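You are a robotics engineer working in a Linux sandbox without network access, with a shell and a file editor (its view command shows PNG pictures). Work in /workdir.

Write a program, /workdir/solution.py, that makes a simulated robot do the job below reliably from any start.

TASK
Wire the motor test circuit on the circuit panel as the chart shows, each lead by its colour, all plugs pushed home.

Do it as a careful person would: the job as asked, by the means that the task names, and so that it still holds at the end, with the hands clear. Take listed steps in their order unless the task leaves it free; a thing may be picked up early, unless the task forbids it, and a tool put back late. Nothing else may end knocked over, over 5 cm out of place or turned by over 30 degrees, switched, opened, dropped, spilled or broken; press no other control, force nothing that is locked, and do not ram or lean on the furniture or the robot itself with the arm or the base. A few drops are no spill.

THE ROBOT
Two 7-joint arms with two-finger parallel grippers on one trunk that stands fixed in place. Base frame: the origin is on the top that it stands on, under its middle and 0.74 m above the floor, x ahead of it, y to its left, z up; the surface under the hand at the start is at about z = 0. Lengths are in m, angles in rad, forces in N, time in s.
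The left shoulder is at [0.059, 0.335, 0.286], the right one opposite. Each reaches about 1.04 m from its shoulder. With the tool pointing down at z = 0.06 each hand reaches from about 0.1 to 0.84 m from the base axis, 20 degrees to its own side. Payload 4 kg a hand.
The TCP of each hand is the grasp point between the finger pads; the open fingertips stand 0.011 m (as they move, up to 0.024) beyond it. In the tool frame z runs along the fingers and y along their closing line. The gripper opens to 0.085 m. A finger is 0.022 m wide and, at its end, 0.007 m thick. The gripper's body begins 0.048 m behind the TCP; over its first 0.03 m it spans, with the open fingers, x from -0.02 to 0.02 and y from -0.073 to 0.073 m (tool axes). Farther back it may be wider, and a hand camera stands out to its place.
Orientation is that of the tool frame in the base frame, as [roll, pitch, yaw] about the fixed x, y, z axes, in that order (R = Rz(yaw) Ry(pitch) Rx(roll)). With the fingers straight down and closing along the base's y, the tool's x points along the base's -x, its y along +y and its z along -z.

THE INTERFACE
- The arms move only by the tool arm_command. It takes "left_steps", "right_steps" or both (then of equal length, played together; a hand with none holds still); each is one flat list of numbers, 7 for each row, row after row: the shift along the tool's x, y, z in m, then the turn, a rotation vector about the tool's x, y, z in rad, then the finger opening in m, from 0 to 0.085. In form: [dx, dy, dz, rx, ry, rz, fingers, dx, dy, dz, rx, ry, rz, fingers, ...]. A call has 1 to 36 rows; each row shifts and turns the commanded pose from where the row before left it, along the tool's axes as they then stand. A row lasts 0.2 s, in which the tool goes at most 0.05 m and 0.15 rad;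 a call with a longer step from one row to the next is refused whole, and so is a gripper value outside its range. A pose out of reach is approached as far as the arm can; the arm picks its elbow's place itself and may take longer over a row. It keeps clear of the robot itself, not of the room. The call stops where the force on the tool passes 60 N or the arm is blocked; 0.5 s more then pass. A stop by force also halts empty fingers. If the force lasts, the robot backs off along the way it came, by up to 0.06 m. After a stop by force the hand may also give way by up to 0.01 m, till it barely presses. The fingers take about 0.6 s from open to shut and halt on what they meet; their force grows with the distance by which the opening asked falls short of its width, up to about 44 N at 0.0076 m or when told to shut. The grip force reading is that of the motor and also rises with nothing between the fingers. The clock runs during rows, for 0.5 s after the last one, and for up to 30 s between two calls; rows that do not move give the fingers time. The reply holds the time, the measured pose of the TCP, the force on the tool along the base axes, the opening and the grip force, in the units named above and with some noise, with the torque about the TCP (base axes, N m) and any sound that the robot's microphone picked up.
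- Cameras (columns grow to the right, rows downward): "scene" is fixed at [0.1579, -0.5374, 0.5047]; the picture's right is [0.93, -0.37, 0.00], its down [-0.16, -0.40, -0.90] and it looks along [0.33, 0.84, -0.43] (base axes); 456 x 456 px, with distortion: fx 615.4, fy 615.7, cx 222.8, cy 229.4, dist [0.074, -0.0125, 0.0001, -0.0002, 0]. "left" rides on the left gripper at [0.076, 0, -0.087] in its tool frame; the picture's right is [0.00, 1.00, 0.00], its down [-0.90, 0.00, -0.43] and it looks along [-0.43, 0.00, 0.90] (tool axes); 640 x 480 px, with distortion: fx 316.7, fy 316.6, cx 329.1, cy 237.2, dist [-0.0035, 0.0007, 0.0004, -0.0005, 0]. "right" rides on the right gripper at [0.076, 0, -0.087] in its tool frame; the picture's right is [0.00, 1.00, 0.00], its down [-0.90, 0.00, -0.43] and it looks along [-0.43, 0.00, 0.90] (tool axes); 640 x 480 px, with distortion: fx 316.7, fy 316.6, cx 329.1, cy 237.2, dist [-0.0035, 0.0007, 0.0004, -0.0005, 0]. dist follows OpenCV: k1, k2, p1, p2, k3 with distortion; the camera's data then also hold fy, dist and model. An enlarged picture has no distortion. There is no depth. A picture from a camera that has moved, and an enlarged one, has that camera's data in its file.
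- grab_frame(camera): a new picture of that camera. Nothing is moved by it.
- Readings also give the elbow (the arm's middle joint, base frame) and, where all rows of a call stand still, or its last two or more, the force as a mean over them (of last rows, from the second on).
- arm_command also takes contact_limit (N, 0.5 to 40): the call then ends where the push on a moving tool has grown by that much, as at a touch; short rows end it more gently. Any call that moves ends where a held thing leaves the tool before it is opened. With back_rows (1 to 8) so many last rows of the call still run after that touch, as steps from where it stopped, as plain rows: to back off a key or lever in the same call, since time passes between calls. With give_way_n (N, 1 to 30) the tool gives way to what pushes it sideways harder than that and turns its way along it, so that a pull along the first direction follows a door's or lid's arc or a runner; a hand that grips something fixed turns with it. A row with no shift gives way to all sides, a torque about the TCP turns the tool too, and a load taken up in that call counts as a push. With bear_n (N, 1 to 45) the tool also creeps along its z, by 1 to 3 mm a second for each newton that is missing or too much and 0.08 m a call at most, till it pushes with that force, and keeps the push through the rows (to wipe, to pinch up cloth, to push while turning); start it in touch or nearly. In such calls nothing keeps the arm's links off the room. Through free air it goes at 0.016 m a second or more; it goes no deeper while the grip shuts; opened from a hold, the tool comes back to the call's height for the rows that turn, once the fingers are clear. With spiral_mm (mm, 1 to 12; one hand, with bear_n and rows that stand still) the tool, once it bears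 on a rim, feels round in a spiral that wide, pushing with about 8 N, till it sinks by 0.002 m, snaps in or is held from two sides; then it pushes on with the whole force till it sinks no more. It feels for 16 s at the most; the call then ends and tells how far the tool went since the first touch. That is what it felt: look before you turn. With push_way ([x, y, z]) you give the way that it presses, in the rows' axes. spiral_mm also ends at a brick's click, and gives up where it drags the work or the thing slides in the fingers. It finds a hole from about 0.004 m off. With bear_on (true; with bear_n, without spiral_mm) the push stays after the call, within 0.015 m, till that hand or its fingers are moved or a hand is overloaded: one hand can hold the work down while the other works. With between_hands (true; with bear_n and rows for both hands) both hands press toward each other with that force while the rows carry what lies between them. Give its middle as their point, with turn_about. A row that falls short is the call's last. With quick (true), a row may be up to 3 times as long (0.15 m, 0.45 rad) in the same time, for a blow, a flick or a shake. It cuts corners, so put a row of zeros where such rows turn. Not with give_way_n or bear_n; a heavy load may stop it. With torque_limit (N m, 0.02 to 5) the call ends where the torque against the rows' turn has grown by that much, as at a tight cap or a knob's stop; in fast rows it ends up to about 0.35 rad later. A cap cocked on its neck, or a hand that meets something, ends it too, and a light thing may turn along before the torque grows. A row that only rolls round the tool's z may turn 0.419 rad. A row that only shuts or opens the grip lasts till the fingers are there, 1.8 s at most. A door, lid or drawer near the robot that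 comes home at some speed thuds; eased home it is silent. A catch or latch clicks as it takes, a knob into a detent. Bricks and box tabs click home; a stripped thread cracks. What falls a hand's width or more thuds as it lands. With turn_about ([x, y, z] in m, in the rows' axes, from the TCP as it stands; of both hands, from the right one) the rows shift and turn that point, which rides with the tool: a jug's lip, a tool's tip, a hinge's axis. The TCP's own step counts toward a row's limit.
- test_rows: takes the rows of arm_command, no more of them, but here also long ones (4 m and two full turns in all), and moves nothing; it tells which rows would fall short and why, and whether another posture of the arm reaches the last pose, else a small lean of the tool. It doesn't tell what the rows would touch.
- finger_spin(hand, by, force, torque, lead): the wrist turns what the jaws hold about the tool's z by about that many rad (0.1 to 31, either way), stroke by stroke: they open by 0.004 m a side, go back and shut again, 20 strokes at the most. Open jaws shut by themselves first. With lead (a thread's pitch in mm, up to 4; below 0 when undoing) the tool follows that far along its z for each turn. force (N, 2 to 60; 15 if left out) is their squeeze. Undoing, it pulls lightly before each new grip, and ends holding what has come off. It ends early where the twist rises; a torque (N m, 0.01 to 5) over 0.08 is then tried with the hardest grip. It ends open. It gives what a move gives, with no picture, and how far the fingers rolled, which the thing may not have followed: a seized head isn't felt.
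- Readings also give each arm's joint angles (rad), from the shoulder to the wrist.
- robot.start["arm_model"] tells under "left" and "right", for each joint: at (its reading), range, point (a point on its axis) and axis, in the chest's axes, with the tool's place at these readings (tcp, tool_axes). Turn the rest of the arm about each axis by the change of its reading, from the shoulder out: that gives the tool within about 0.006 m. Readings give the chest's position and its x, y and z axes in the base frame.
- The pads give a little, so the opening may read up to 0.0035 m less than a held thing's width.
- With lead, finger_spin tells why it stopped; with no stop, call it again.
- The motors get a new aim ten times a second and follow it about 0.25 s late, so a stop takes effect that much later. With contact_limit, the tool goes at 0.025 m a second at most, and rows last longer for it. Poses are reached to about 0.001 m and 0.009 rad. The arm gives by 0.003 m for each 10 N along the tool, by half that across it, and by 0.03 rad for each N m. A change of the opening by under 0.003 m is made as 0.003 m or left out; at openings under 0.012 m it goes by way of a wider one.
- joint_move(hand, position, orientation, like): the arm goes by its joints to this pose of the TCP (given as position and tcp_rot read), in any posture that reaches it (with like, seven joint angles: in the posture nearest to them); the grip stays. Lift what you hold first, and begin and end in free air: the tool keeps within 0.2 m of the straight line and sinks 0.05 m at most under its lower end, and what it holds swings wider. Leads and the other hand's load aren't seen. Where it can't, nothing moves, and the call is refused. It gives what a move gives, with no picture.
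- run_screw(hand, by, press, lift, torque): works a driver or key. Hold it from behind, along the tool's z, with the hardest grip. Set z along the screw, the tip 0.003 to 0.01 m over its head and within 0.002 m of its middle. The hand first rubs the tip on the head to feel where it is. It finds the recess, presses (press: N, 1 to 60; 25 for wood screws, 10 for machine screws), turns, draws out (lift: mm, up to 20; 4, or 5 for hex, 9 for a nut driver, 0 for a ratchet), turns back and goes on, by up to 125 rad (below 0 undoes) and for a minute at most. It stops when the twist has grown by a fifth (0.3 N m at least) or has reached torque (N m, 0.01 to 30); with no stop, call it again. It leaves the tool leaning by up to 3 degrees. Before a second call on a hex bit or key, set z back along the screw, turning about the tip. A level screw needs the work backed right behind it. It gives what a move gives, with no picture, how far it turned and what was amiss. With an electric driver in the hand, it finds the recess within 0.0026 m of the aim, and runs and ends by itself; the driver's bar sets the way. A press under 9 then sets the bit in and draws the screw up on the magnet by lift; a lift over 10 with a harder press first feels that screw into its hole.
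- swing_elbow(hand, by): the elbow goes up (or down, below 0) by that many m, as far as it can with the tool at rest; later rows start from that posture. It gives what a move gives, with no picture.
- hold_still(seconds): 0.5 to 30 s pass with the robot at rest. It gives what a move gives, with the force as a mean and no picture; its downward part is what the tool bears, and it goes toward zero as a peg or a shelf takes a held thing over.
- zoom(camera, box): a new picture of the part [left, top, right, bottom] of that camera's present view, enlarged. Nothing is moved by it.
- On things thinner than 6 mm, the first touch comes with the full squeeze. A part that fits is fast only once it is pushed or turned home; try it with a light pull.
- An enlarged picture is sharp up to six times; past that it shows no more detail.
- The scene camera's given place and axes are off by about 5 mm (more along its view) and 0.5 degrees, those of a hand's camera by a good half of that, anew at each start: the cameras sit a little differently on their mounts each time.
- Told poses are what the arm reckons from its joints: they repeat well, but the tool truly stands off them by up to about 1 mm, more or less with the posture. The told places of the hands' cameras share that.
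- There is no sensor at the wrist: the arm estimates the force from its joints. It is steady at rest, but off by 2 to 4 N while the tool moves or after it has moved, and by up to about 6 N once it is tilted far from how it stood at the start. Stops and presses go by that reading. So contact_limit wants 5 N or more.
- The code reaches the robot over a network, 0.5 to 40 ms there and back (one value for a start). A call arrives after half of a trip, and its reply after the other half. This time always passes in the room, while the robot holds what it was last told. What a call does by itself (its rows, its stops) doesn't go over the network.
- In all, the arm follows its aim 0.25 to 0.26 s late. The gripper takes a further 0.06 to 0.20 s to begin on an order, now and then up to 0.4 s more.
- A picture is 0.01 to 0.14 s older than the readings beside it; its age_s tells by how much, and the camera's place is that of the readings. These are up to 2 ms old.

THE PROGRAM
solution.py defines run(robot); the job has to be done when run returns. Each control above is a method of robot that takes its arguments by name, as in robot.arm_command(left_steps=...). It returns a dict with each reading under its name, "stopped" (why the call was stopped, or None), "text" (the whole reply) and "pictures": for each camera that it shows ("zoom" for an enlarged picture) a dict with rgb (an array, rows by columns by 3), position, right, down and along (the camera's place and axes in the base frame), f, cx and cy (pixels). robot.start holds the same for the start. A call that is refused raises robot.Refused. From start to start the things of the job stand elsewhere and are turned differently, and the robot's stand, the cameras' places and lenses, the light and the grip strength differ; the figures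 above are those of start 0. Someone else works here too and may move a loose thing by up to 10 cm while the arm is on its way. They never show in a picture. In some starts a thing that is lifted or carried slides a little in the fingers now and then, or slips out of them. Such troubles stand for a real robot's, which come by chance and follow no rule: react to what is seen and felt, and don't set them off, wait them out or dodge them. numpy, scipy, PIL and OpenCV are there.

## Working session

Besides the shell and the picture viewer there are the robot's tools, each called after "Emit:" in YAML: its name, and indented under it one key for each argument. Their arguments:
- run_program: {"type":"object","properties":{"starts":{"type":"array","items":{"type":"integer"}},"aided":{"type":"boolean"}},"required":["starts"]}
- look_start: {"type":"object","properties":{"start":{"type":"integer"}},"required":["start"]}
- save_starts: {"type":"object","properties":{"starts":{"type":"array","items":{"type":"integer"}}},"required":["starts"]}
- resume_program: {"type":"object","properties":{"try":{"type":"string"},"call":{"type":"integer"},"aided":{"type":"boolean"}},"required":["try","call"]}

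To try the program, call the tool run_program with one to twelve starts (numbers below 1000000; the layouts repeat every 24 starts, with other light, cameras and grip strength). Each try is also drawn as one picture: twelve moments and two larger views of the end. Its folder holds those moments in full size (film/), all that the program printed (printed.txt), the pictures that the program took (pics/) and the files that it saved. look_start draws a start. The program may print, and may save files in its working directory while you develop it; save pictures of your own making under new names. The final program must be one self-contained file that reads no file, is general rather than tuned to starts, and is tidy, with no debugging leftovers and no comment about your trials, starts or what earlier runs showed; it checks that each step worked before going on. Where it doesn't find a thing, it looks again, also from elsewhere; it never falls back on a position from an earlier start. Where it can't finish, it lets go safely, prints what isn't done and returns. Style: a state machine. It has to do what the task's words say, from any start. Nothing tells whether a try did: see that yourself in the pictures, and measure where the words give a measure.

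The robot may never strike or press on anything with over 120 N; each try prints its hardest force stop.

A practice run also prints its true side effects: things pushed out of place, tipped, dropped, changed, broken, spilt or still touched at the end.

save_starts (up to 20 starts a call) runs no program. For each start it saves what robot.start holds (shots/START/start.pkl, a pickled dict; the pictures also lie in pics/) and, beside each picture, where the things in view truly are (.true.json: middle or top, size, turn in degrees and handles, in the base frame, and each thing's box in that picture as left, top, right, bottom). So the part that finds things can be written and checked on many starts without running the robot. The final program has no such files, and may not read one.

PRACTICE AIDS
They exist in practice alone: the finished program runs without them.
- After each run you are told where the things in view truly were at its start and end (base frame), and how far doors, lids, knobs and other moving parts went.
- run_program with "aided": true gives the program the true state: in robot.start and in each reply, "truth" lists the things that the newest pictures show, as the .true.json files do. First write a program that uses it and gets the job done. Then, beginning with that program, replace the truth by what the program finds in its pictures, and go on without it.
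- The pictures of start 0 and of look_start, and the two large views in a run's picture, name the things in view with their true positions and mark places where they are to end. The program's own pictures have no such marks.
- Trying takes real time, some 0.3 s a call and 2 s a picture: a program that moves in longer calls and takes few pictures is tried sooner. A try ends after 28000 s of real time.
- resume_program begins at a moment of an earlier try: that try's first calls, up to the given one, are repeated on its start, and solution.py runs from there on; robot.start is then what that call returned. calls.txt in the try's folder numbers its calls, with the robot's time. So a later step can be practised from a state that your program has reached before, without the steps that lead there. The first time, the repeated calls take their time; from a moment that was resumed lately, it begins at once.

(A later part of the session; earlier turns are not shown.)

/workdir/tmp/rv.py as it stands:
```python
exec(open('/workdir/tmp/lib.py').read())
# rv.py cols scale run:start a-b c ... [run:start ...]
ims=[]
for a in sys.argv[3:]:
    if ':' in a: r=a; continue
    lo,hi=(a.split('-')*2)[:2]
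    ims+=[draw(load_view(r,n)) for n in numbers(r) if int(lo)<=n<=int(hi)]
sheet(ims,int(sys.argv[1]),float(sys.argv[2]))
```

```bash
cd /workdir; cat > tmp/lg.sh <<'E'
#!/bin/bash
# lg.sh run:start [from to]
d=/workdir/runs/${1%%:*}_start${1##*:}
awk -v a=${2:-0} -v b=${3:-99999} '/^[A-Z_]+ #/{n=substr($2,2)+0} n>=a&&n<=b' $d/log.txt | sed -e 's/arm_command: stopped in row [0-9]* (\(.\)[a-z]* hand): /\1:/; s/the [a-z]* tool went since the first touch: //; s/it sank and bears again[^[]*/sank /; s/the force on the tool changed */touch /; s/  */ /g' | awk '/^[A-Z_]+ #/{printf "\n%s", $1 $2; next}{printf " |%s", $0}' | cut -c1-${W:-420}; echo
E
chmod +x tmp/lg.sh; tmp/lg.sh 013:0
```

```text
SURVEY#0
CALIBRATE#4 | make room right | cal rms 0.041 [12, 12, 12, 11, 10, 10]
READ#17 |>> chart: red BATTERY + to SWITCH 2; yellow SWITCH 1 to METER +; green BATTERY - to MOTOR -; blue METER - to MOTOR +
WATCH#19 | green BATTERY - [0.443 0.298 0.006] az 168 el 0 m 0.60 ('left', 1, 0, 0, 0, 0.007) True {'r': 2, 'y': 2, 'g': 2, 'b': 2}
APPROACH#25 | [0.443 0.298 0.006] az 167 el 0 m 0.60 err [ 1.8 0.3 -0.5] tilt 0/90
PICK#27 | w 10.8
HAND_OVER#31 | meet [0.32 0.406 0.187] (0, 20) | held [-4.1 22.5] ang 88 moved [-0.4 2.2] 2 m 0.78 w 10.8 err [ 0. -1.7 -1.8] tilt 27/65
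INSERT#40 | panel [293.2 138.1] -85.8 | held [ 4.6 36. ] ang 18 moved [ 0.8 -0.1] 1 m 0.47 w 10.8 err [0.3 0.1 0.8] tilt 89/2 | feel True cam -161 0 12.7 | #49 r:sank ['[-0.0018, -0.0002, -0.0113]', 'heard: snap'] | home True [0.7 0.5 0.1] F [-0.9 -1.6 2.8]
LET_STAND#49 |>> green plug is in BATTERY -
WATCH#51 | green MOTOR - [0.43 0.347 0.006] az 80 el 0 m 0.63 ('left', 1, 20, 0, -10, 0.007) True {'r': 2, 'y': 2, 'g': 1, 'b': 2}
APPROACH#56 | [0.43 0.347 0.006] az 80 el 0 m 0.61 err [ 1.3 -0.1 -0.5] tilt 0/90
PICK#58 | w 10.8
HAND_OVER#62 | meet [0.36 0.366 0.189] (0, 10) | held [-7.8 22.4] ang 68 moved [-3.3 0. ] 2 m 0.46 w 10.8 err [-0.5 -2.2 1.3] tilt 41/51
INSERT#72 | panel [292.4 138.2] -85.9 | held [ 1.1 36.4] ang 6 moved [-0.3 0.9] 1 m 0.52 w 10.8 err [-1.4 -0.4 1.4] tilt 89/2 | feel True cam 4 0 12.7 | #80 r:sank ['[0.001, 0.0002, -0.0111]', 'heard: snap'] | home True [-0.5 0.2 1.1] F [-1.4 -0.2 1.6]
LET_STAND#80 |>> green plug is in MOTOR -
WATCH#82 | blue METER - [0.443 0.364 0.006] az -179 el 0 m 0.62 ('left', 1, 0, 0, 0, 0.007) True {'r': 2, 'y': 2, 'b': 2}
APPROACH#86 | [0.442 0.363 0.006] az -179 el 0 m 0.61 err [ 1.8 0.5 -0.5] tilt 0/90
PICK#89 | w 10.8
HAND_OVER#93 | meet [0.36 0.406 0.187] (0, 20) | held [-4.8 21. ] ang 90 moved [-1.2 1. ] 0 m 0.59 w 11.2 err [ 0.2 -1.1 -0.2] tilt 25/65
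INSERT#104 | panel [292.8 138.4] -85.9 | held [ 4.5 35.5] ang 23 moved [0.4 0.3] 2 m 0.47 w 10.8 err [ 0.7 0.4 -0.3] tilt 88/1 | feel True cam -176 0 12.2 | #112 r:sank ['[0.0005, 0.0003, -0.0112]', 'heard: snap'] | home True [ 1.1 -0.3 -0.1] F [ 0.6 -1.7 3.4]
LET_STAND#112 |>> blue plug is in METER -
WATCH#114 | blue MOTOR + [0.424 0.19 0.006] az 77 el 0 m 0.62 ('left', 1, -20, 8, 0, 0.012) False {'r': 0, 'y': 2, 'b': 1}
APPROACH#123 | [0.424 0.19 0.006] az 71 el -16 m 0.46 err [ 1.5 -0.2 0.5] tilt 16/74
PICK#128 | w 10.8
HAND_OVER#132 | meet [0.36 0.324 0.191] (0, 20) | held [-5.3 24.8] ang 81 moved [-0.9 1.9] 1 m 0.75 w 10.8 err [-0.3 -1.1 0.1] tilt 24/66
INSERT#141 | panel [292.1 138.2] -86.0 | held [ 7.5 37.8] ang 24 moved [3.1 1.3] 4 m 0.62 w 10.8 err [ 0.6 -0.8 -1.7] tilt 86/1 | #149 r:touch [] | feel True cam 4 0 14.5 | #150 r:sank ['[0.0021, 0.0007, -0.0169]', 'heard: snap'] | home True [ 0.4 0.6 -1.9] F [0. 0.6 2.3]
LET_STAND#150 |>> blue plug is in MOTOR +
WATCH#152 | yellow SWITCH 1 [0.285 0.419 0.006] az 150 el 0 m 0.50 ('left', 1, 10, 0, 0, 0.007) True {'r': 2, 'y': 2}
APPROACH#156 | [0.285 0.419 0.006] az 149 el 0 m 0.46 err [ 0.8 0.2 -0.5] tilt 0/90
PICK#158 | w 10.8
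HAND_OVER#162 | meet [0.36 0.403 0.19 ] (0, 20) | held [-5.1 22.7] ang 78 moved [-1.4 1.2] 2 m 0.41 w 10.8 err [ 0.2 -1.3 -1. ] tilt 27/65
INSERT#172 | panel [292.4 138.5] -85.9 | held [ 3.6 38.2] ang 14 moved [-0.1 1.3] 1 m 0.43 w 10.8 err [ 0. 1. -0.3] tilt 89/1 | feel True cam -131 0 11.7 | #180 r:sank ['[-0.0002, -0.0006, -0.0108]', 'heard: snap'] | home True [ 1. -0.4 -0.6] F [-0.5 0.4 -5.1]
LET_STAND#180 |>> yellow plug is in SWITCH 1
WATCH#182 | yellow METER + [0.354 0.322 0.008] az 34 el -27 m 0.56 ('left', 1, 10, 0, 0, 0.007) True {'r': 2, 'y': 1}
APPROACH#187 | [0.354 0.322 0.009] az 34 el -30 m 0.54 err [ 1. -0.7 0.3] tilt 30/61
PICK#189 | w 10.8
HAND_OVER#193 | meet [0.352 0.403 0.189] (0, 20) | held [-4.5 22.8] ang 79 moved [-0.8 1. ] 1 m 0.57 w 10.8 err [ 0.4 -0.6 -0.3] tilt 26/66
INSERT#203 | panel [292.3 138.2] -85.8 | held [ 2.7 37.6] ang 16 moved [-0.1 0. ] 1 m 0.44 w 10.8 err [-1.2 -0.6 -0.3] tilt 89/2 | feel True cam 4 0 12.3 | #211 r:sank ['[0.0011, 0.0001, -0.0113]', 'heard: snap'] | home True [-0.6 0.3 0.3] F [-0.9 -0.4 2.9]
LET_STAND#211 |>> yellow plug is in METER +
WATCH#213 | panel [294.2 139.2] -85.9 | red BATTERY + [0.277 0.539 0.006] az -151 el 0 m 0.67 ('left', 1, 0, 0, 0, 0.007) True {'r': 2}
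APPROACH#218 | [0.277 0.54 0.006] az -152 el 0 m 0.65 err [ 0.5 1.6 -0.5] tilt 0/90
PICK#220 | w 10.8
HAND_OVER#224 | meet [0.392 0.406 0.185] (0, 20) | held [-4.9 21. ] ang 87 moved [-1. 0.9] 3 m 0.62 w 10.8 err [ 0. -1.5 -0.6] tilt 28/65
INSERT#233 | panel [293.4 139.6] -85.8 | held [ 3.9 36.8] ang 21 moved [0.1 1.1] 1 m 0.75 w 10.8 err [ 0.7 0.4 -0.7] tilt 89/3 | feel True cam -161 0 12.5 | #243 r:sank ['[-0.0013, 0.0, -0.0113]', 'heard: snap'] | home True [ 1.5 -0.9 -0. ] F [ 2.1 -2.1 1.5]
LET_STAND#243 |>> red plug is in BATTERY +
WATCH#245 | red SWITCH 2 [0.363 0.451 0.006] az 105 el 0 m 0.63 ('left', 1, 0, 0, 0, 0.007) True {'r': 1}
APPROACH#250 | [0.364 0.451 0.006] az 104 el 0 m 0.54 err [ 0.9 -0.1 -0.5] tilt 0/90
PICK#252 | w 10.8
HAND_OVER#256 | meet [0.36 0.408 0.187] (0, 20) | held [-5.6 20.9] ang 89 moved [-1.2 0.3] 1 m 0.63 w 10.8 err [-0.9 -1.5 0. ] tilt 26/65
INSERT#266 | panel [293.4 139.6] -85.8 | held [ 4.4 36.2] ang 24 moved [0.1 1.2] 3 m 0.44 w 10.8 err [0.6 0.2 0. ] tilt 87/2 | #277 r:touch [] | feel True cam -176 0 14.5 | #278 r:sank ['[0.0003, -0.0004, -0.0152]', 'heard: snap'] | home True [ 0.7 -1.1 -0.4] F [ 0.4 -1.3 0.8]
LET_STAND#278 |>> red plug is in SWITCH 2
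WATCH#280 | red SWITCH 2 [0.364 0.451 0.006] az 104 el 0 m 0.54 ('left', 1, 0, 0, 0, 0.007) True {'r': 1}
INSPECT#280 | make room left | panel [292.8 138.3] -85.9 | stands green 1.0 | stands green 0.5 | stands blue 1.0 | stands blue 2.5 | stands yellow 1.5 | stands yellow 2.0 | stands red 2.5 | stands red 1.5
WATCH#291 | red SWITCH 2 [0.364 0.451 0.006] az 104 el 0 m 0.54 ('left', 1, 0, 0, 0, 0.007) True {'r': 1}
RECOVER#291 |>> done: all plugs are home
```

View /workdir/runs/013_start0/film.png

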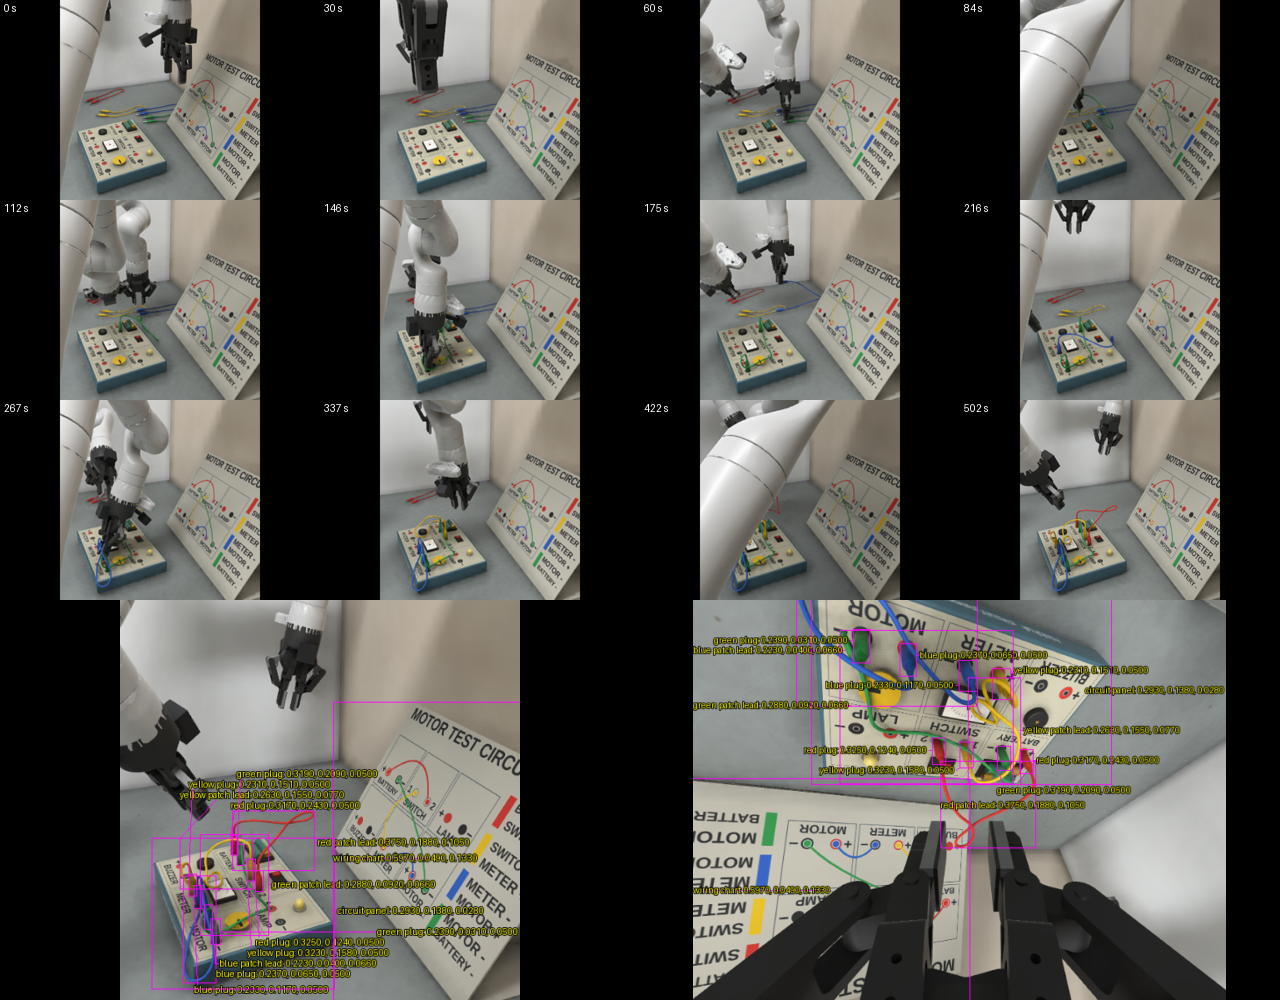

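```bash
cd /workdir; tmp/lg.sh 013:5 | grep -v "^PICK\|^LET_ST" | cut -c1-330
```

```text
SURVEY#0
CALIBRATE#4 | make room right | cal rms 0.024 [10, 11, 10, 11, 10, 10]
READ#18 | make room left |>> chart: red BATTERY + to SWITCH 2; yellow SWITCH 1 to METER +; green BATTERY - to MOTOR -; blue METER - to MOTOR +
WATCH#24 | yellow SWITCH 1 [0.203 0.122 0.006] az -177 el 0 m 0.59 ('left', 1, 10, -8, 0, 0.007) True {'r': 2, 'y': 2, 'g': 2, 'b': 2}
APPROACH#29 | make room right | [0.203 0.123 0.006] az -178 el 0 m 0.58 err [ 0.5 0.2 -0.5] tilt 0/90
HAND_OVER#36 | meet [0.36 0.113 0.191] (0, 20) | held [-4.2 22.8] ang 79 moved [-0.5 -0.2] 1 m 0.60 w 10.8 err [-0.4 -1.2 0.4] tilt 26/65
INSERT#46 | panel [249.5 -99.2] -115.5 | held [ 3.3 37.9] ang 14 moved [0.2 0.5] 0 m 0.44 w 10.8 err [0. 0.6 0.8] tilt 89/1 | feel True cam -190 0 11.8 | #55 r:sank ['[-0.0005, 0.0003, -0.0108]', 'heard: snap'] | home True [ 0.7 -0.3 0.5] F [-0.4 1.2 2.6]
WATCH#57 | yellow METER + [0.185 0.076 0.006] az 165 el 0 m 0.34 ('left', 1, 0, 0, 0, 0.007) True {'r': 2, 'y': 1, 'g': 2, 'b': 2}
APPROACH#61 | [0.186 0.077 0.006] az 164 el 0 m 0.59 err [ 0.7 -0.1 -0.5] tilt 0/90
HAND_OVER#68 | meet [0.36 0.115 0.187] (0, 20) | held [-3. 20.] ang 89 moved [-0.2 -0.1] 1 m 0.69 w 11.2 err [-0.4 -0.9 0.7] tilt 26/65
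INSERT#79 | panel [249.5 -99.3] -115.4 | held [ 5.9 36.5] ang 20 moved [ 0.6 -0.4] 0 m 0.71 w 10.8 err [0.6 0. 0.8] tilt 90/3 | #87 r:touch [] | feel True cam -25 0 15.5 | #88 r:sank ['[0.0018, -0.0005, -0.0113]', 'heard: snap'] | home True [ 0.1 -0. 0.8] F [-0.2 0.5 1.8]
WATCH#90 | green BATTERY - [0.444 0.071 0.006] az -173 el 0 m 0.56 ('left', 1, 0, 0, 0, 0.007) True {'r': 2, 'g': 2, 'b': 2}
APPROACH#95 | make room right | [0.444 0.071 0.006] az -173 el 0 m 0.48 err [ 0.3 0.5 -0.5] tilt 0/90
HAND_OVER#103 | meet [0.32 0.156 0.186] (0, 20) | held [-4.5 19.2] ang 91 moved [-0.4 -0.7] 1 m 0.56 w 10.8 err [-0.1 -0.5 0.2] tilt 24/67
INSERT#114 | panel [249.4 -99.4] -115.4 | held [ 4.5 35.4] ang 23 moved [0.9 0.3] 2 m 0.57 w 10.8 err [-0.7 0.6 0.7] tilt 88/2 | #122 r:touch [] | feel True cam -190 0 12.1 | #123 r:sank ['[-0.0003, 0.0003, -0.0109]', 'heard: snap'] | home True [ 0.3 -0.1 0.6] F [1.2 1.2 2.3]
WATCH#125 | green MOTOR - [0.434 0.089 0.006] az 54 el 0 m 0.55 ('left', 1, 0, 0, 0, 0.007) True {'r': 2, 'g': 1, 'b': 2}
APPROACH#129 | [0.433 0.087 0.006] az 51 el -14 m 0.55 err [-0.4 -0.7 1. ] tilt 14/77
HAND_OVER#138 | meet [0.36 0.113 0.189] (0, 20) | held [-4.5 21.4] ang 79 moved [-0.2 0.5] 1 m 0.48 w 10.8 err [-0. -1.1 0.1] tilt 26/66
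INSERT#147 | make room left |>> insert: the green plug did not go into MOTOR -
RECOVER#148
LAY_DOWN#149
WATCH#153 | green MOTOR - [0.416 0.193 0.006] az 59 el 0 m 0.56 ('left', 1, 0, 0, 0, 0.007) True {'r': 2, 'g': 1, 'b': 2}
APPROACH#157 | [0.416 0.193 0.006] az 59 el 0 m 0.56 err [-0.7 -1.3 -0.5] tilt 0/90
HAND_OVER#163 | meet [0.368 0.076 0.187] (0, 20) | held [-5. 21.3] ang 90 moved [-0.5 -0.7] 0 m 0.61 w 11.2 err [-0. -0.4 1.1] tilt 25/65
INSERT#173 | panel [249. -99.1] -115.4 | held [ 3.4 35.7] ang 16 moved [-0.7 0.9] 4 m 0.58 w 10.8 err [ 0.4 -0.2 0. ] tilt 86/1 | make room left |>> insert: the green plug did not go into MOTOR -
RECOVER#181
LAY_DOWN#182
WATCH#186 | green MOTOR - [0.369 0.109 0.006] az 50 el 0 m 0.58 ('left', 1, 0, 0, 0, 0.007) True {'r': 2, 'g': 1, 'b': 2}
APPROACH#190 | make room right | [0.37 0.109 0.006] az 50 el 0 m 0.57 err [-1.1 -0.9 -0.5] tilt 0/90
HAND_OVER#197 | meet [0.352 0.156 0.225] (0, 20) | held [-4.9 19.7] ang 86 moved [-0.6 -0.5] 3 m 0.46 w 10.8 err [-0.1 -0.5 1.2] tilt 28/66
INSERT#208 | panel [248.7 -99.3] -115.3 | held [ 5.1 36.4] ang 21 moved [0.8 0.9] 0 m 0.60 w 10.8 err [ 0.2 -0.1 0.5] tilt 89/4 | feel True cam 5 0 12.4 | #218 r:sank ['[0.0021, 0.0003, -0.0112]', 'heard: snap'] | home True [0.1 0.3 1.2] F [1.9 1. 3.7]
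WATCH#220 | blue METER - [0.293 0.195 0.006] az -144 el 0 m 0.64 ('left', -1, 0, 0, 0, 0.007) True {'r': 2, 'b': 2}
APPROACH#225 | [0.293 0.196 0.006] az -145 el 0 m 0.63 err [-0.1 0.4 -0.5] tilt 0/88
HAND_OVER#231 | meet [0.355 0.156 0.226] (60, 10) | held [ 4.9 20. ] ang -90 moved [ 1. -0.4] 0 m 0.73 w 10.8 err [-1.1 -0.7 -0.4] tilt 26/63
INSERT#241 | panel [249.7 -99.1] -115.4 | held [ 2.7 34.7] ang 11 moved [0.4 0. ] 3 m 0.51 w 10.8 err [-0. 0.1 1.4] tilt 87/1 | feel True cam -10 0 12.4 | #250 r:sank ['[0.0017, -0.0003, -0.0108]', 'heard: snap'] | home True [-0.3 -0. 1.3] F [-0.1 -0.1 0.9]
WATCH#252 | blue MOTOR + [0.304 0.079 0.016] az 116 el -82 m 0.48 ('left', 1, 40, 30, 0, 0.022) False {'r': 2, 'b': 1}
APPROACH#256 | make room right | [0.303 0.08 0.006] az 85 el 0 m 0.39 err [-0.8 -4.4 -9.5] tilt 0/56
HAND_OVER#266 | meet [0.32 0.075 0.187] (0, 20) | held [-1.8 15.8] ang 58 moved [ 1.3 -4.3] 32 m 0.72 w 10.8 err [ 0. -0.7 0.6] tilt 57/31 | make room right |>> hand_over: the hands cannot meet
RECOVER#274
LAY_DOWN#275
WATCH#279 | blue MOTOR + [0.319 0.125 0.007] az 43 el -21 m 0.58 ('left', 1, 10, 0, 0, 0.007) True {'r': 2, 'b': 1}
APPROACH#284 | [0.319 0.124 0.007] az 42 el -21 m 0.58 err [-0.2 -0.8 0.6] tilt 21/70
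HAND_OVER#290 | meet [0.36 0.073 0.189] (0, 10) | held [-5.2 22.6] ang 49 moved [-1. 1.3] 31 m 0.73 w 10.8 err [-0.2 -0.9 0.1] tilt 56/38 | make room right |>> hand_over: the hands cannot meet
RECOVER#298
LAY_DOWN#299
WATCH#303 | blue MOTOR + [0.239 0.132 0.005] az 150 el -14 m 0.57 ('left', 1, 20, 8, 0, 0.007) True {'r': 2, 'b': 1}
APPROACH#308 | make room right | [0.24 0.133 0.005] az 149 el -14 m 0.56 err [-0.4 0.1 0.6] tilt 14/77
HAND_OVER#315 | meet [0.36 0.07 0.193] (0, 10) | held [-3.9 23.4] ang 69 moved [-0.1 0.3] 1 m 0.66 w 10.8 err [ 0.5 -0.5 -0.3] tilt 26/66 | meet [0.293 0.001 0.181] (-110, 10) | held [-4.8 22.6] ang 71 moved [-0.9 -0.8] 2 m 0.51 w 10.8 err [ 0.4 -0.6 2.4] tilt 39/51
INSERT#332 | panel [249.7 -99.1] -115.4 | held [ 3.9 40.8] ang 14 moved [-0.2 1.4] 1 m 0.68 w 10.8 err [-0.5 0.6 1.3] tilt 89/3 | feel True cam 110 0 12.7 | #345 r:sank ['[-0.0005, 0.001, -0.011]', 'heard: snap'] | home True [ 0.2 -0.2 1.7] F [0.6 0.8 2.6]
WATCH#347 | red BATTERY + [0.24 0.292 0.006] az 150 el 0 m 0.65 ('left', 1, 20, 0, 0, 0.007) True {'r': 2}
APPROACH#351 | [0.24 0.293 0.006] az 149 el 0 m 0.65 err [ 0.1 0.1 -0.5] tilt 0/90
HAND_OVER#357 | meet [0.32 0.156 0.19 ] (0, 10) | held [-4.8 23.1] ang 69 moved [-0.5 0.6] 1 m 0.45 w 10.8 err [-0.1 -0.7 -0.5] tilt 41/50 | meet [0.334 0.153 0.226] (-60, 10) | held [-4.3 22.1] ang 70 moved [ 0.5 -1. ] 1 m 0.56 w 10.8 err [-0.1 -0.6 0.6] tilt 39/51
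INSERT#373 | panel [249.4 -99.8] -115.4 | held [ 3.9 39.5] ang 14 moved [ 0.6 -0.9] 1 m 0.78 w 10.8 err [-0.8 0.9 0.1] tilt 89/1 | panel [249.4 -99.9] -115.5 | held [ 3.8 39.4] ang 13 moved [-0.1 -0.1] 0 m 0.76 w 10.8 err [0. 0.4 0.9] tilt 89/2 | feel True cam -190 0 12.4 | #388 r:sank ['[-0.0009, 0.0006, -0.011]', 'heard: snap'
WATCH#390 | red SWITCH 2 [0.362 0.06 0.006] az 110 el 0 m 0.43 ('left', 1, 0, 0, 0, 0.007) True {'r': 1}
APPROACH#395 | make room right | [0.362 0.061 0.008] az 113 el -23 m 0.65 err [-0.6 0.6 1.1] tilt 23/68
HAND_OVER#405 | meet [0.32 0.154 0.188] (0, 10) | held [-4.5 22.5] ang 70 moved [-0.5 1.5] 0 m 0.60 w 10.8 err [-0.3 -0.8 -0.2] tilt 40/52
INSERT#414 | panel [249.4 -99.5] -115.5 | held [ 3.1 38.4] ang 10 moved [ 0.6 -0.1] 0 m 0.77 w 10.8 err [-0.3 -0.4 0.5] tilt 90/2 | #422 r:touch [] | feel True cam 154 0 15.9 | #423 r:sank ['[-0.0003, 0.0006, -0.0108]', 'heard: snap'] | home True [0.7 0.1 0.9] F [ 0.8 -1. 1.7]
WATCH#425 | red SWITCH 2 [0.362 0.061 0.008] az 113 el -23 m 0.65 ('left', 1, 20, 0, 0, 0.007) True {'r': 1}
INSPECT#425 | make room left | panel [249.3 -99.4] -115.4 | stands yellow 1.0 | stands yellow 2.5 | stands green None | stands green 1.0 | stands blue 1.5 | stands blue 6.5 | stands red -1.0 | stands red 2.0 | make room right | panel [249.3 -99.4] -115.4 | stands green 1.0 | stands blue 3.0
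WATCH#443 | red SWITCH 2 [0.362 0.061 0.008] az 113 el -23 m 0.65 ('left', 1, 20, 0, 0, 0.007) True {'r': 1}
RECOVER#443 |>> done: all plugs are home
```

```bash
cd /workdir; tmp/lg.sh 013:9 | grep -v "^PICK\|^LET_ST\|^RECOVER#[0-9]*$" | grep -v "^INSERT.*feel True cam [-0-9]* 0 .*snap\|^HAND_OVER#[0-9]* | meet[^|]*| held[^|]*$" | cut -c1-300; echo; tmp/lg.sh 013:19 | grep -v "^LET_ST\|^RECOVER#[0-9]*$\|^PICK#[0-9]* | w 1[01]" | grep -v "^INSERT.*feel True cam [-0-9]* 0 [^F]*snap\|^HAND_OVER#[0-9]* | meet[^|]*| held[^|]*$" | cut -c1-400
```

```text
SURVEY#0
CALIBRATE#4 | make room right | cal rms 0.042 [12, 12, 12, 12, 11, 11]
READ#17 |>> chart: red BATTERY + to SWITCH 2; yellow SWITCH 1 to METER +; green BATTERY - to MOTOR -; blue METER - to MOTOR +
WATCH#19 | green BATTERY - [0.269 0.462 0.006] az 164 el 0 m 0.65 ('left', 1, 0, 8, 0, 0.007) True {'r': 2, 'y': 2, 'g': 2, 'b': 2}
APPROACH#25 | [0.269 0.462 0.006] az 164 el 0 m 0.61 err [ 0.6 -0.1 -0.5] tilt 0/90
WATCH#52 | green MOTOR - [0.288 0.493 0.006] az 127 el 0 m 0.66 ('left', 1, 0, 0, 0, 0.007) True {'r': 2, 'y': 2, 'g': 1, 'b': 2}
APPROACH#57 | [0.288 0.492 0.006] az 126 el 0 m 0.64 err [ 0. -0.8 -0.5] tilt 0/90
WATCH#83 | red BATTERY + [0.278 0.611 0.006] az 149 el 0 m 0.59 ('left', 1, 0, 0, 0, 0.007) True {'r': 2, 'y': 2, 'b': 2}
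APPROACH#87 | [0.278 0.61 0.006] az 149 el 0 m 0.54 err [ 0.6 -1.3 -0.5] tilt 0/90
WATCH#113 | red SWITCH 2 [0.335 0.553 0.006] az 100 el 0 m 0.56 ('left', 1, 0, 0, 0, 0.007) True {'r': 1, 'y': 2, 'b': 2}
APPROACH#117 | [0.335 0.552 0.006] az 100 el 0 m 0.55 err [-0.3 -1.5 -0.5] tilt 0/90
WATCH#143 | blue METER - [0.433 0.511 0.006] az -179 el 0 m 0.56 ('left', 1, 0, 0, 0, 0.007) True {'y': 2, 'b': 2}
APPROACH#147 | [0.432 0.511 0.006] az -180 el 0 m 0.55 err [-0.7 -0.4 -0.5] tilt 0/90
WATCH#179 | blue MOTOR + [0.373 0.374 0.011] az 77 el -40 m 0.46 ('left', -1, 60, 60, 0, 0.022) False {'y': 2, 'b': 1} | cpu 6
APPROACH#184 | make room right | [0.373 0.374 0.011] az 77 el -40 m 0.46 err [-1. -1.3 -0. ] tilt 40/52 |>> approach: the blue plug is not where it was seen
WATCH#192 | panel [286.6 228.9] -78.7 | blue MOTOR + [0.374 0.374 0.012] az 76 el -40 m 0.39 ('left', 1, 20, 30, -10, 0.007) True {'y': 2, 'b': 1}
APPROACH#198 | [0.374 0.374 0.012] az 76 el -40 m 0.39 err [-0.1 -1.2 2.4] tilt 40/52 |>> approach: the blue plug is not where it was seen
WATCH#203 | blue MOTOR + [0.373 0.374 0.011] az 77 el -40 m 0.46 ('left', -1, 60, 60, 0, 0.012) False {'y': 2, 'b': 1}
APPROACH#207 | make room right | [0.373 0.374 0.011] az 77 el -40 m 0.46 err [-0.9 -2.9 -0. ] tilt 40/52 |>> approach: the blue plug is not where it was seen
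WATCH#216 | blue MOTOR + [0.372 0.377 0.011] az 79 el -38 m 0.52 ('right', 1, 60, 60, 0, 0.022) False {'y': 2, 'b': 1} | cpu 7
APPROACH#221 | [0.372 0.377 0.011] az 79 el -38 m 0.52 err [-1.8 -0.2 -0.6] tilt 38/52 |>> approach: the blue plug is not where it was seen
WATCH#227 | yellow SWITCH 1 [0.41 0.59 0.006] az -160 el 0 m 0.58 ('left', 1, 0, 0, 0, 0.007) True {'y': 2, 'b': 0}
APPROACH#246 | [0.41 0.59 0.006] az -161 el 0 m 0.56 err [-0.1 -0.3 -0.5] tilt 0/90
WATCH#272 | yellow METER + [0.402 0.502 0.006] az 80 el 0 m 0.58 ('left', 1, 0, 0, 0, 0.007) True {'y': 1, 'b': 0}
APPROACH#276 | [0.403 0.501 0.006] az 80 el 0 m 0.55 err [-1. -0.3 -0.5] tilt 0/90
INSERT#291 | panel [287.2 231. ] -78.6 | held [ 3.6 35.3] ang 19 moved [-0.1 0.2] 1 m 0.73 w 10.7 err [ 0.6 -0.1 0.8] tilt 88/2 | #299 r:touch [] | feel True cam 11 0 16.2 | #300 r:sank ['[0.0009, 0.0005, -0.013]'] | home False [-0.3 -0.2 3.5] F [-1.8 0.2 0.7] | panel [286.8 230.7] -78.6 | held [ 3.
WATCH#327 | blue MOTOR + [0.377 0.358 0.01 ] az 77 el -37 m 0.40 ('left', 1, 40, 30, -20, 0.012) False {'b': 1} | cpu 7
APPROACH#335 | [0.377 0.358 0.01 ] az 77 el -37 m 0.40 err [-0. -0.5 -1.1] tilt 37/52 |>> approach: the blue plug is not where it was seen
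WATCH#340 | blue MOTOR + [0.376 0.355 0.013] az 73 el -50 m 0.46 ('right', 1, 60, 60, 0, 0.022) False {'b': 1} | cpu 8
APPROACH#348 | [0.376 0.355 0.013] az 73 el -50 m 0.46 err [-1.2 -1.6 2.9] tilt 50/52 |>> approach: the blue plug is not where it was seen
WATCH#353 | blue MOTOR + [0.377 0.357 0.011] az 76 el -39 m 0.39 ('left', -1, 40, 30, -20, 0.012) False {'b': 1} | cpu 7
APPROACH#362 | [0.376 0.359 0.011] az 76 el -38 m 0.36 err [-0.4 0.4 -0.5] tilt 38/52
LAY_DOWN#369
WATCH#373 | blue MOTOR + [0.327 0.448 0.008] az 97 el -26 m 0.51 ('left', 1, 10, 0, 0, 0.007) True {'b': 1}
APPROACH#378 | [0.328 0.447 0.009] az 97 el -29 m 0.38 err [-1.1 -0.4 1.5] tilt 29/64
WATCH#408 | blue MOTOR + [0.328 0.447 0.009] az 97 el -29 m 0.38 ('left', 1, 10, 0, 0, 0.007) True {'b': 1}
INSPECT#408 | make room left | panel [286.7 230.7] -78.6 | stands green 0.0 | stands green 1.5 | stands red -2.0 | stands red 1.0 | stands blue 0.0 | stands yellow 0.5 | stands yellow 1.0 | stands blue 4.5 | make room right | panel [286.7 230.7] -78.6 | stands blue 3.5
WATCH#427 | blue MOTOR + [0.328 0.447 0.009] az 97 el -29 m 0.38 ('left', 1, 10, 0, 0, 0.007) True {'b': 1}
RECOVER#427 |>> done: all plugs are home



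SURVEY#0
CALIBRATE#6 | make room left | make room right | cal rms 0.032 [11, 10, 12, 12, 11, 12]
READ#20 |>> chart: red BATTERY + to SWITCH 2; yellow SWITCH 1 to METER +; green BATTERY - to MOTOR -; blue METER - to MOTOR +
WATCH#22 | green BATTERY - [0.35 0.358 0.006] az 163 el 0 m 0.65 ('left', 1, 0, 0, 0, 0.007) True {'r': 2, 'y': 2, 'g': 2, 'b': 2}
APPROACH#28 | [0.35 0.358 0.006] az 162 el 0 m 0.64 err [ 0.9 -0.1 -0.5] tilt 0/90
WATCH#55 | green MOTOR - [0.355 0.369 0.009] az 73 el -31 m 0.58 ('left', 1, 10, 0, 0, 0.007) True {'r': 2, 'y': 1, 'g': 1, 'b': 2}
APPROACH#60 | [0.355 0.369 0.009] az 73 el -31 m 0.56 err [-0.9 -0. 1. ] tilt 31/62
WATCH#87 | blue METER - [0.234 0.398 0.006] az -157 el 0 m 0.67 ('left', 1, 20, 8, -10, 0.007) True {'r': 2, 'y': 2, 'b': 2}
APPROACH#91 | [0.234 0.398 0.006] az -158 el 0 m 0.62 err [-0.2 -0.1 -0.5] tilt 0/94
WATCH#117 | blue MOTOR + [0.225 0.343 0.006] az 171 el -9 m 0.64 ('right', 1, 20, 0, -10, 0.007) True {'r': 2, 'y': 0, 'b': 1}
APPROACH#121 | [0.225 0.344 0.005] az 171 el -9 m 0.62 err [ 0.7 0.4 -0. ] tilt 9/82
INSERT#138 | make room right |>> insert: the blue plug did not go into MOTOR +
LAY_DOWN#141
WATCH#146 | #147 arm_command: ['heard: thud'] | blue MOTOR + [0.244 0.394 0.006] az 43 el 0 m 0.60 ('right', -1, 10, 8, 0, 0.007) True {'r': 2, 'y': 1, 'b': 1}
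APPROACH#150 | [0.245 0.395 0.006] az 43 el 0 m 0.59 err [-0.4 0.1 -0.5] tilt 0/90
PICK#152 | w 4.4
HAND_OVER#157 | meet [0.375 0.248 0.186] (80, 10) | held not seen | make room left |>> hand_over: the hands cannot meet
LAY_DOWN#165
WATCH#169 | blue MOTOR + [0.383 0.329 0.006] az 33 el 0 m 0.51 ('left', 1, -20, -8, 0, 0.022) False {'r': 2, 'y': 1, 'b': 1}
APPROACH#174 | [0.383 0.33 0.006] az 34 el 0 m 0.48 err [-0.3 -0.4 -0.5] tilt 0/87
PICK#176 | w 21.6 |>> pick: the fingers landed on something
WATCH#181 | blue MOTOR + [0.378 0.328 0.006] az 29 el 0 m 0.48 ('left', 1, -20, -8, 0, 0.012) False {'r': 2, 'y': 2, 'b': 1}
APPROACH#185 | [0.378 0.328 0.006] az 28 el 0 m 0.48 err [-0.2 -0.9 -0.5] tilt 0/87
PICK#187 | w 21.6 |>> pick: the fingers landed on something
WATCH#192 | blue MOTOR + [0.374 0.33 0.006] az 30 el 0 m 0.50 ('left', 1, -40, 0, 0, 0.012) False {'r': 2, 'y': 2, 'b': 1}
APPROACH#196 | [0.374 0.33 0.006] az 30 el 0 m 0.48 err [-0.6 -1.1 -0.5] tilt 0/88
PICK#198 | w 21.6 |>> pick: the fingers landed on something
WATCH#205 | blue MOTOR + [0.373 0.332 0.006] az 31 el 0 m 0.50 ('left', -1, -20, -8, 0, 0.022) False {'r': 2, 'y': 2, 'b': 1}
APPROACH#209 | make room right | [0.374 0.332 0.006] az 30 el 0 m 0.50 err [-0.2 0.4 -0.5] tilt 0/88
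PICK#214 | w 21.6 |>> pick: the fingers landed on something
WATCH#219 | blue MOTOR + [0.369 0.333 0.006] az 32 el 0 m 0.52 ('left', 1, -40, 0, 0, 0.022) False {'r': 2, 'y': 1, 'b': 1}
APPROACH#224 | make room right | [0.37 0.333 0.006] az 31 el 0 m 0.51 err [ 0.3 0.4 -0.5] tilt 0/88
PICK#230 | w 21.6 |>> pick: the fingers landed on something
WATCH#235 | blue MOTOR + [0.368 0.334 0.006] az 33 el 0 m 0.33 ('left', 1, -20, -8, 0, 0.022) False {'r': 2, 'y': 0, 'b': 1}
APPROACH#239 | [0.369 0.334 0.006] az 34 el 0 m 0.41 err [-0.3 -0. -0.5] tilt 0/89
PICK#241 | w 21.6 |>> pick: the fingers landed on something
WATCH#246 | blue MOTOR + [0.366 0.336 0.006] az 35 el 0 m 0.31 ('left', 1, -20, 0, 0, 0.012) False {'r': 2, 'y': 1, 'b': 1}
APPROACH#250 | [0.366 0.336 0.006] az 35 el 0 m 0.36 err [-0.2 -0.6 -0.5] tilt 0/88
PICK#252 | w 21.6 |>> pick: the fingers landed on something
WATCH#257 | blue MOTOR + [0.363 0.337 0.006] az 35 el 0 m 0.33 ('left', 1, 0, 0, 20, 0.012) False {'r': 2, 'y': 1, 'b': 1}
APPROACH#262 | [0.364 0.337 0.006] az 35 el 0 m 0.41 err [-0.1 -0.3 -0.5] tilt 0/88
PICK#264 | #266 l:touch [] | w 2.0 |>> pick: the fingers did not shut on the blue plug alone
WATCH#273 | blue MOTOR + [0.366 0.34 0.006] az 42 el 0 m 0.35 ('left', 1, 0, 0, 10, 0.007) True {'r': 2, 'y': 1, 'b': 1}
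APPROACH#277 | [0.367 0.34 0.006] az 43 el 0 m 0.46 err [-0.7 -0.3 -0.5] tilt 0/90
WATCH#304 | red BATTERY + [0.324 0.578 0.006] az -173 el 0 m 0.72 ('left', 1, 0, 0, 0, 0.007) True {'r': 2, 'y': 2}
APPROACH#308 | [0.326 0.578 0.006] az -174 el 0 m 0.68 err [ 0.2 0.1 -0.5] tilt 0/90
WATCH#335 | red SWITCH 2 [0.357 0.459 0.006] az 123 el 0 m 0.69 ('left', 1, 0, 0, 0, 0.007) True {'r': 1, 'y': 1}
APPROACH#339 | [0.358 0.46 0.006] az 123 el 0 m 0.69 err [ 0.8 -0.3 -0.5] tilt 0/90
WATCH#366 | yellow SWITCH 1 [0.301 0.409 0.007] az 103 el -20 m 0.43 ('left', 1, 10, 0, 0, 0.007) True {'y': 1}
APPROACH#371 | [0.32 0.412 0.006] az 81 el -11 m 0.41 err [-0.4 0.3 -0.3] tilt 11/76
WATCH#401 | no view left | no view left | no view left | no view left | yellow METER + [0.405 0.259 0.059] az 39 el -48 m 0.38 ('left', 1, 40, 0, 0, 0.012) False {'y': 1} | cpu 13
APPROACH#436 | [0.405 0.259 0.059] az 39 el -48 m 0.38 err [31.8 58.6 4.7] tilt 48/35 |>> approach: the yellow plug is not where it was seen
WATCH#440 | cpu 10 |>> watch: no plug was found that a hand can take
WATCH#500
INSPECT#500 | make room left | panel [326.8 169.5] -102.7 | stands yellow None | make room right | panel [326.4 168.7] -102.8 | stands yellow None | make room left | panel [326.3 169.4] -102.8 | stands yellow None | make room right | panel [326.4 169.1] -102.9 | stands yellow None | make room left | panel [326.5 170. ] -102.7 | stands yellow None | make room right | panel [326. 168.6] -102.8 | sta
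WATCH#527 | cpu 10 |>> watch: no plug was found that a hand can take
RECOVER#584 |>> not done: yellow plug in METER +, check of METER +
```

```bash
cd /workdir; python tmp/rv.py 4 0.6 013:9 179-192 198-200 207-211 221-223 335-337 362-364
```

```text
(no output)
```

View /workdir/tmp/a.png

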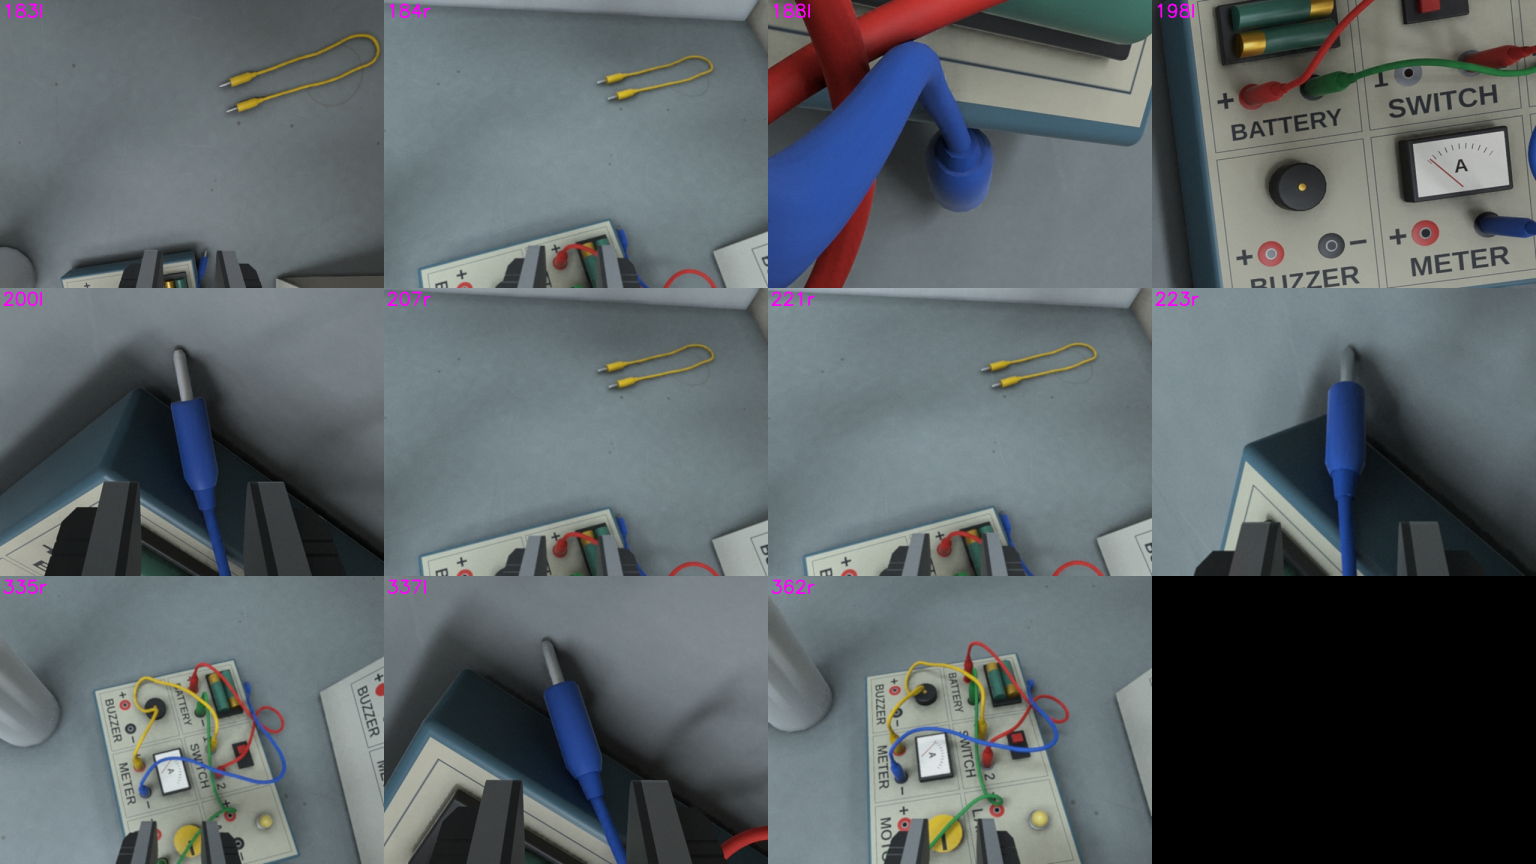

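```bash
cd /workdir; python tmp/rv.py 4 0.6 013:19 25-28 147-152 160-162 174-176 369-376 383-385 391-395 403-406
```

```text
(no output)
```

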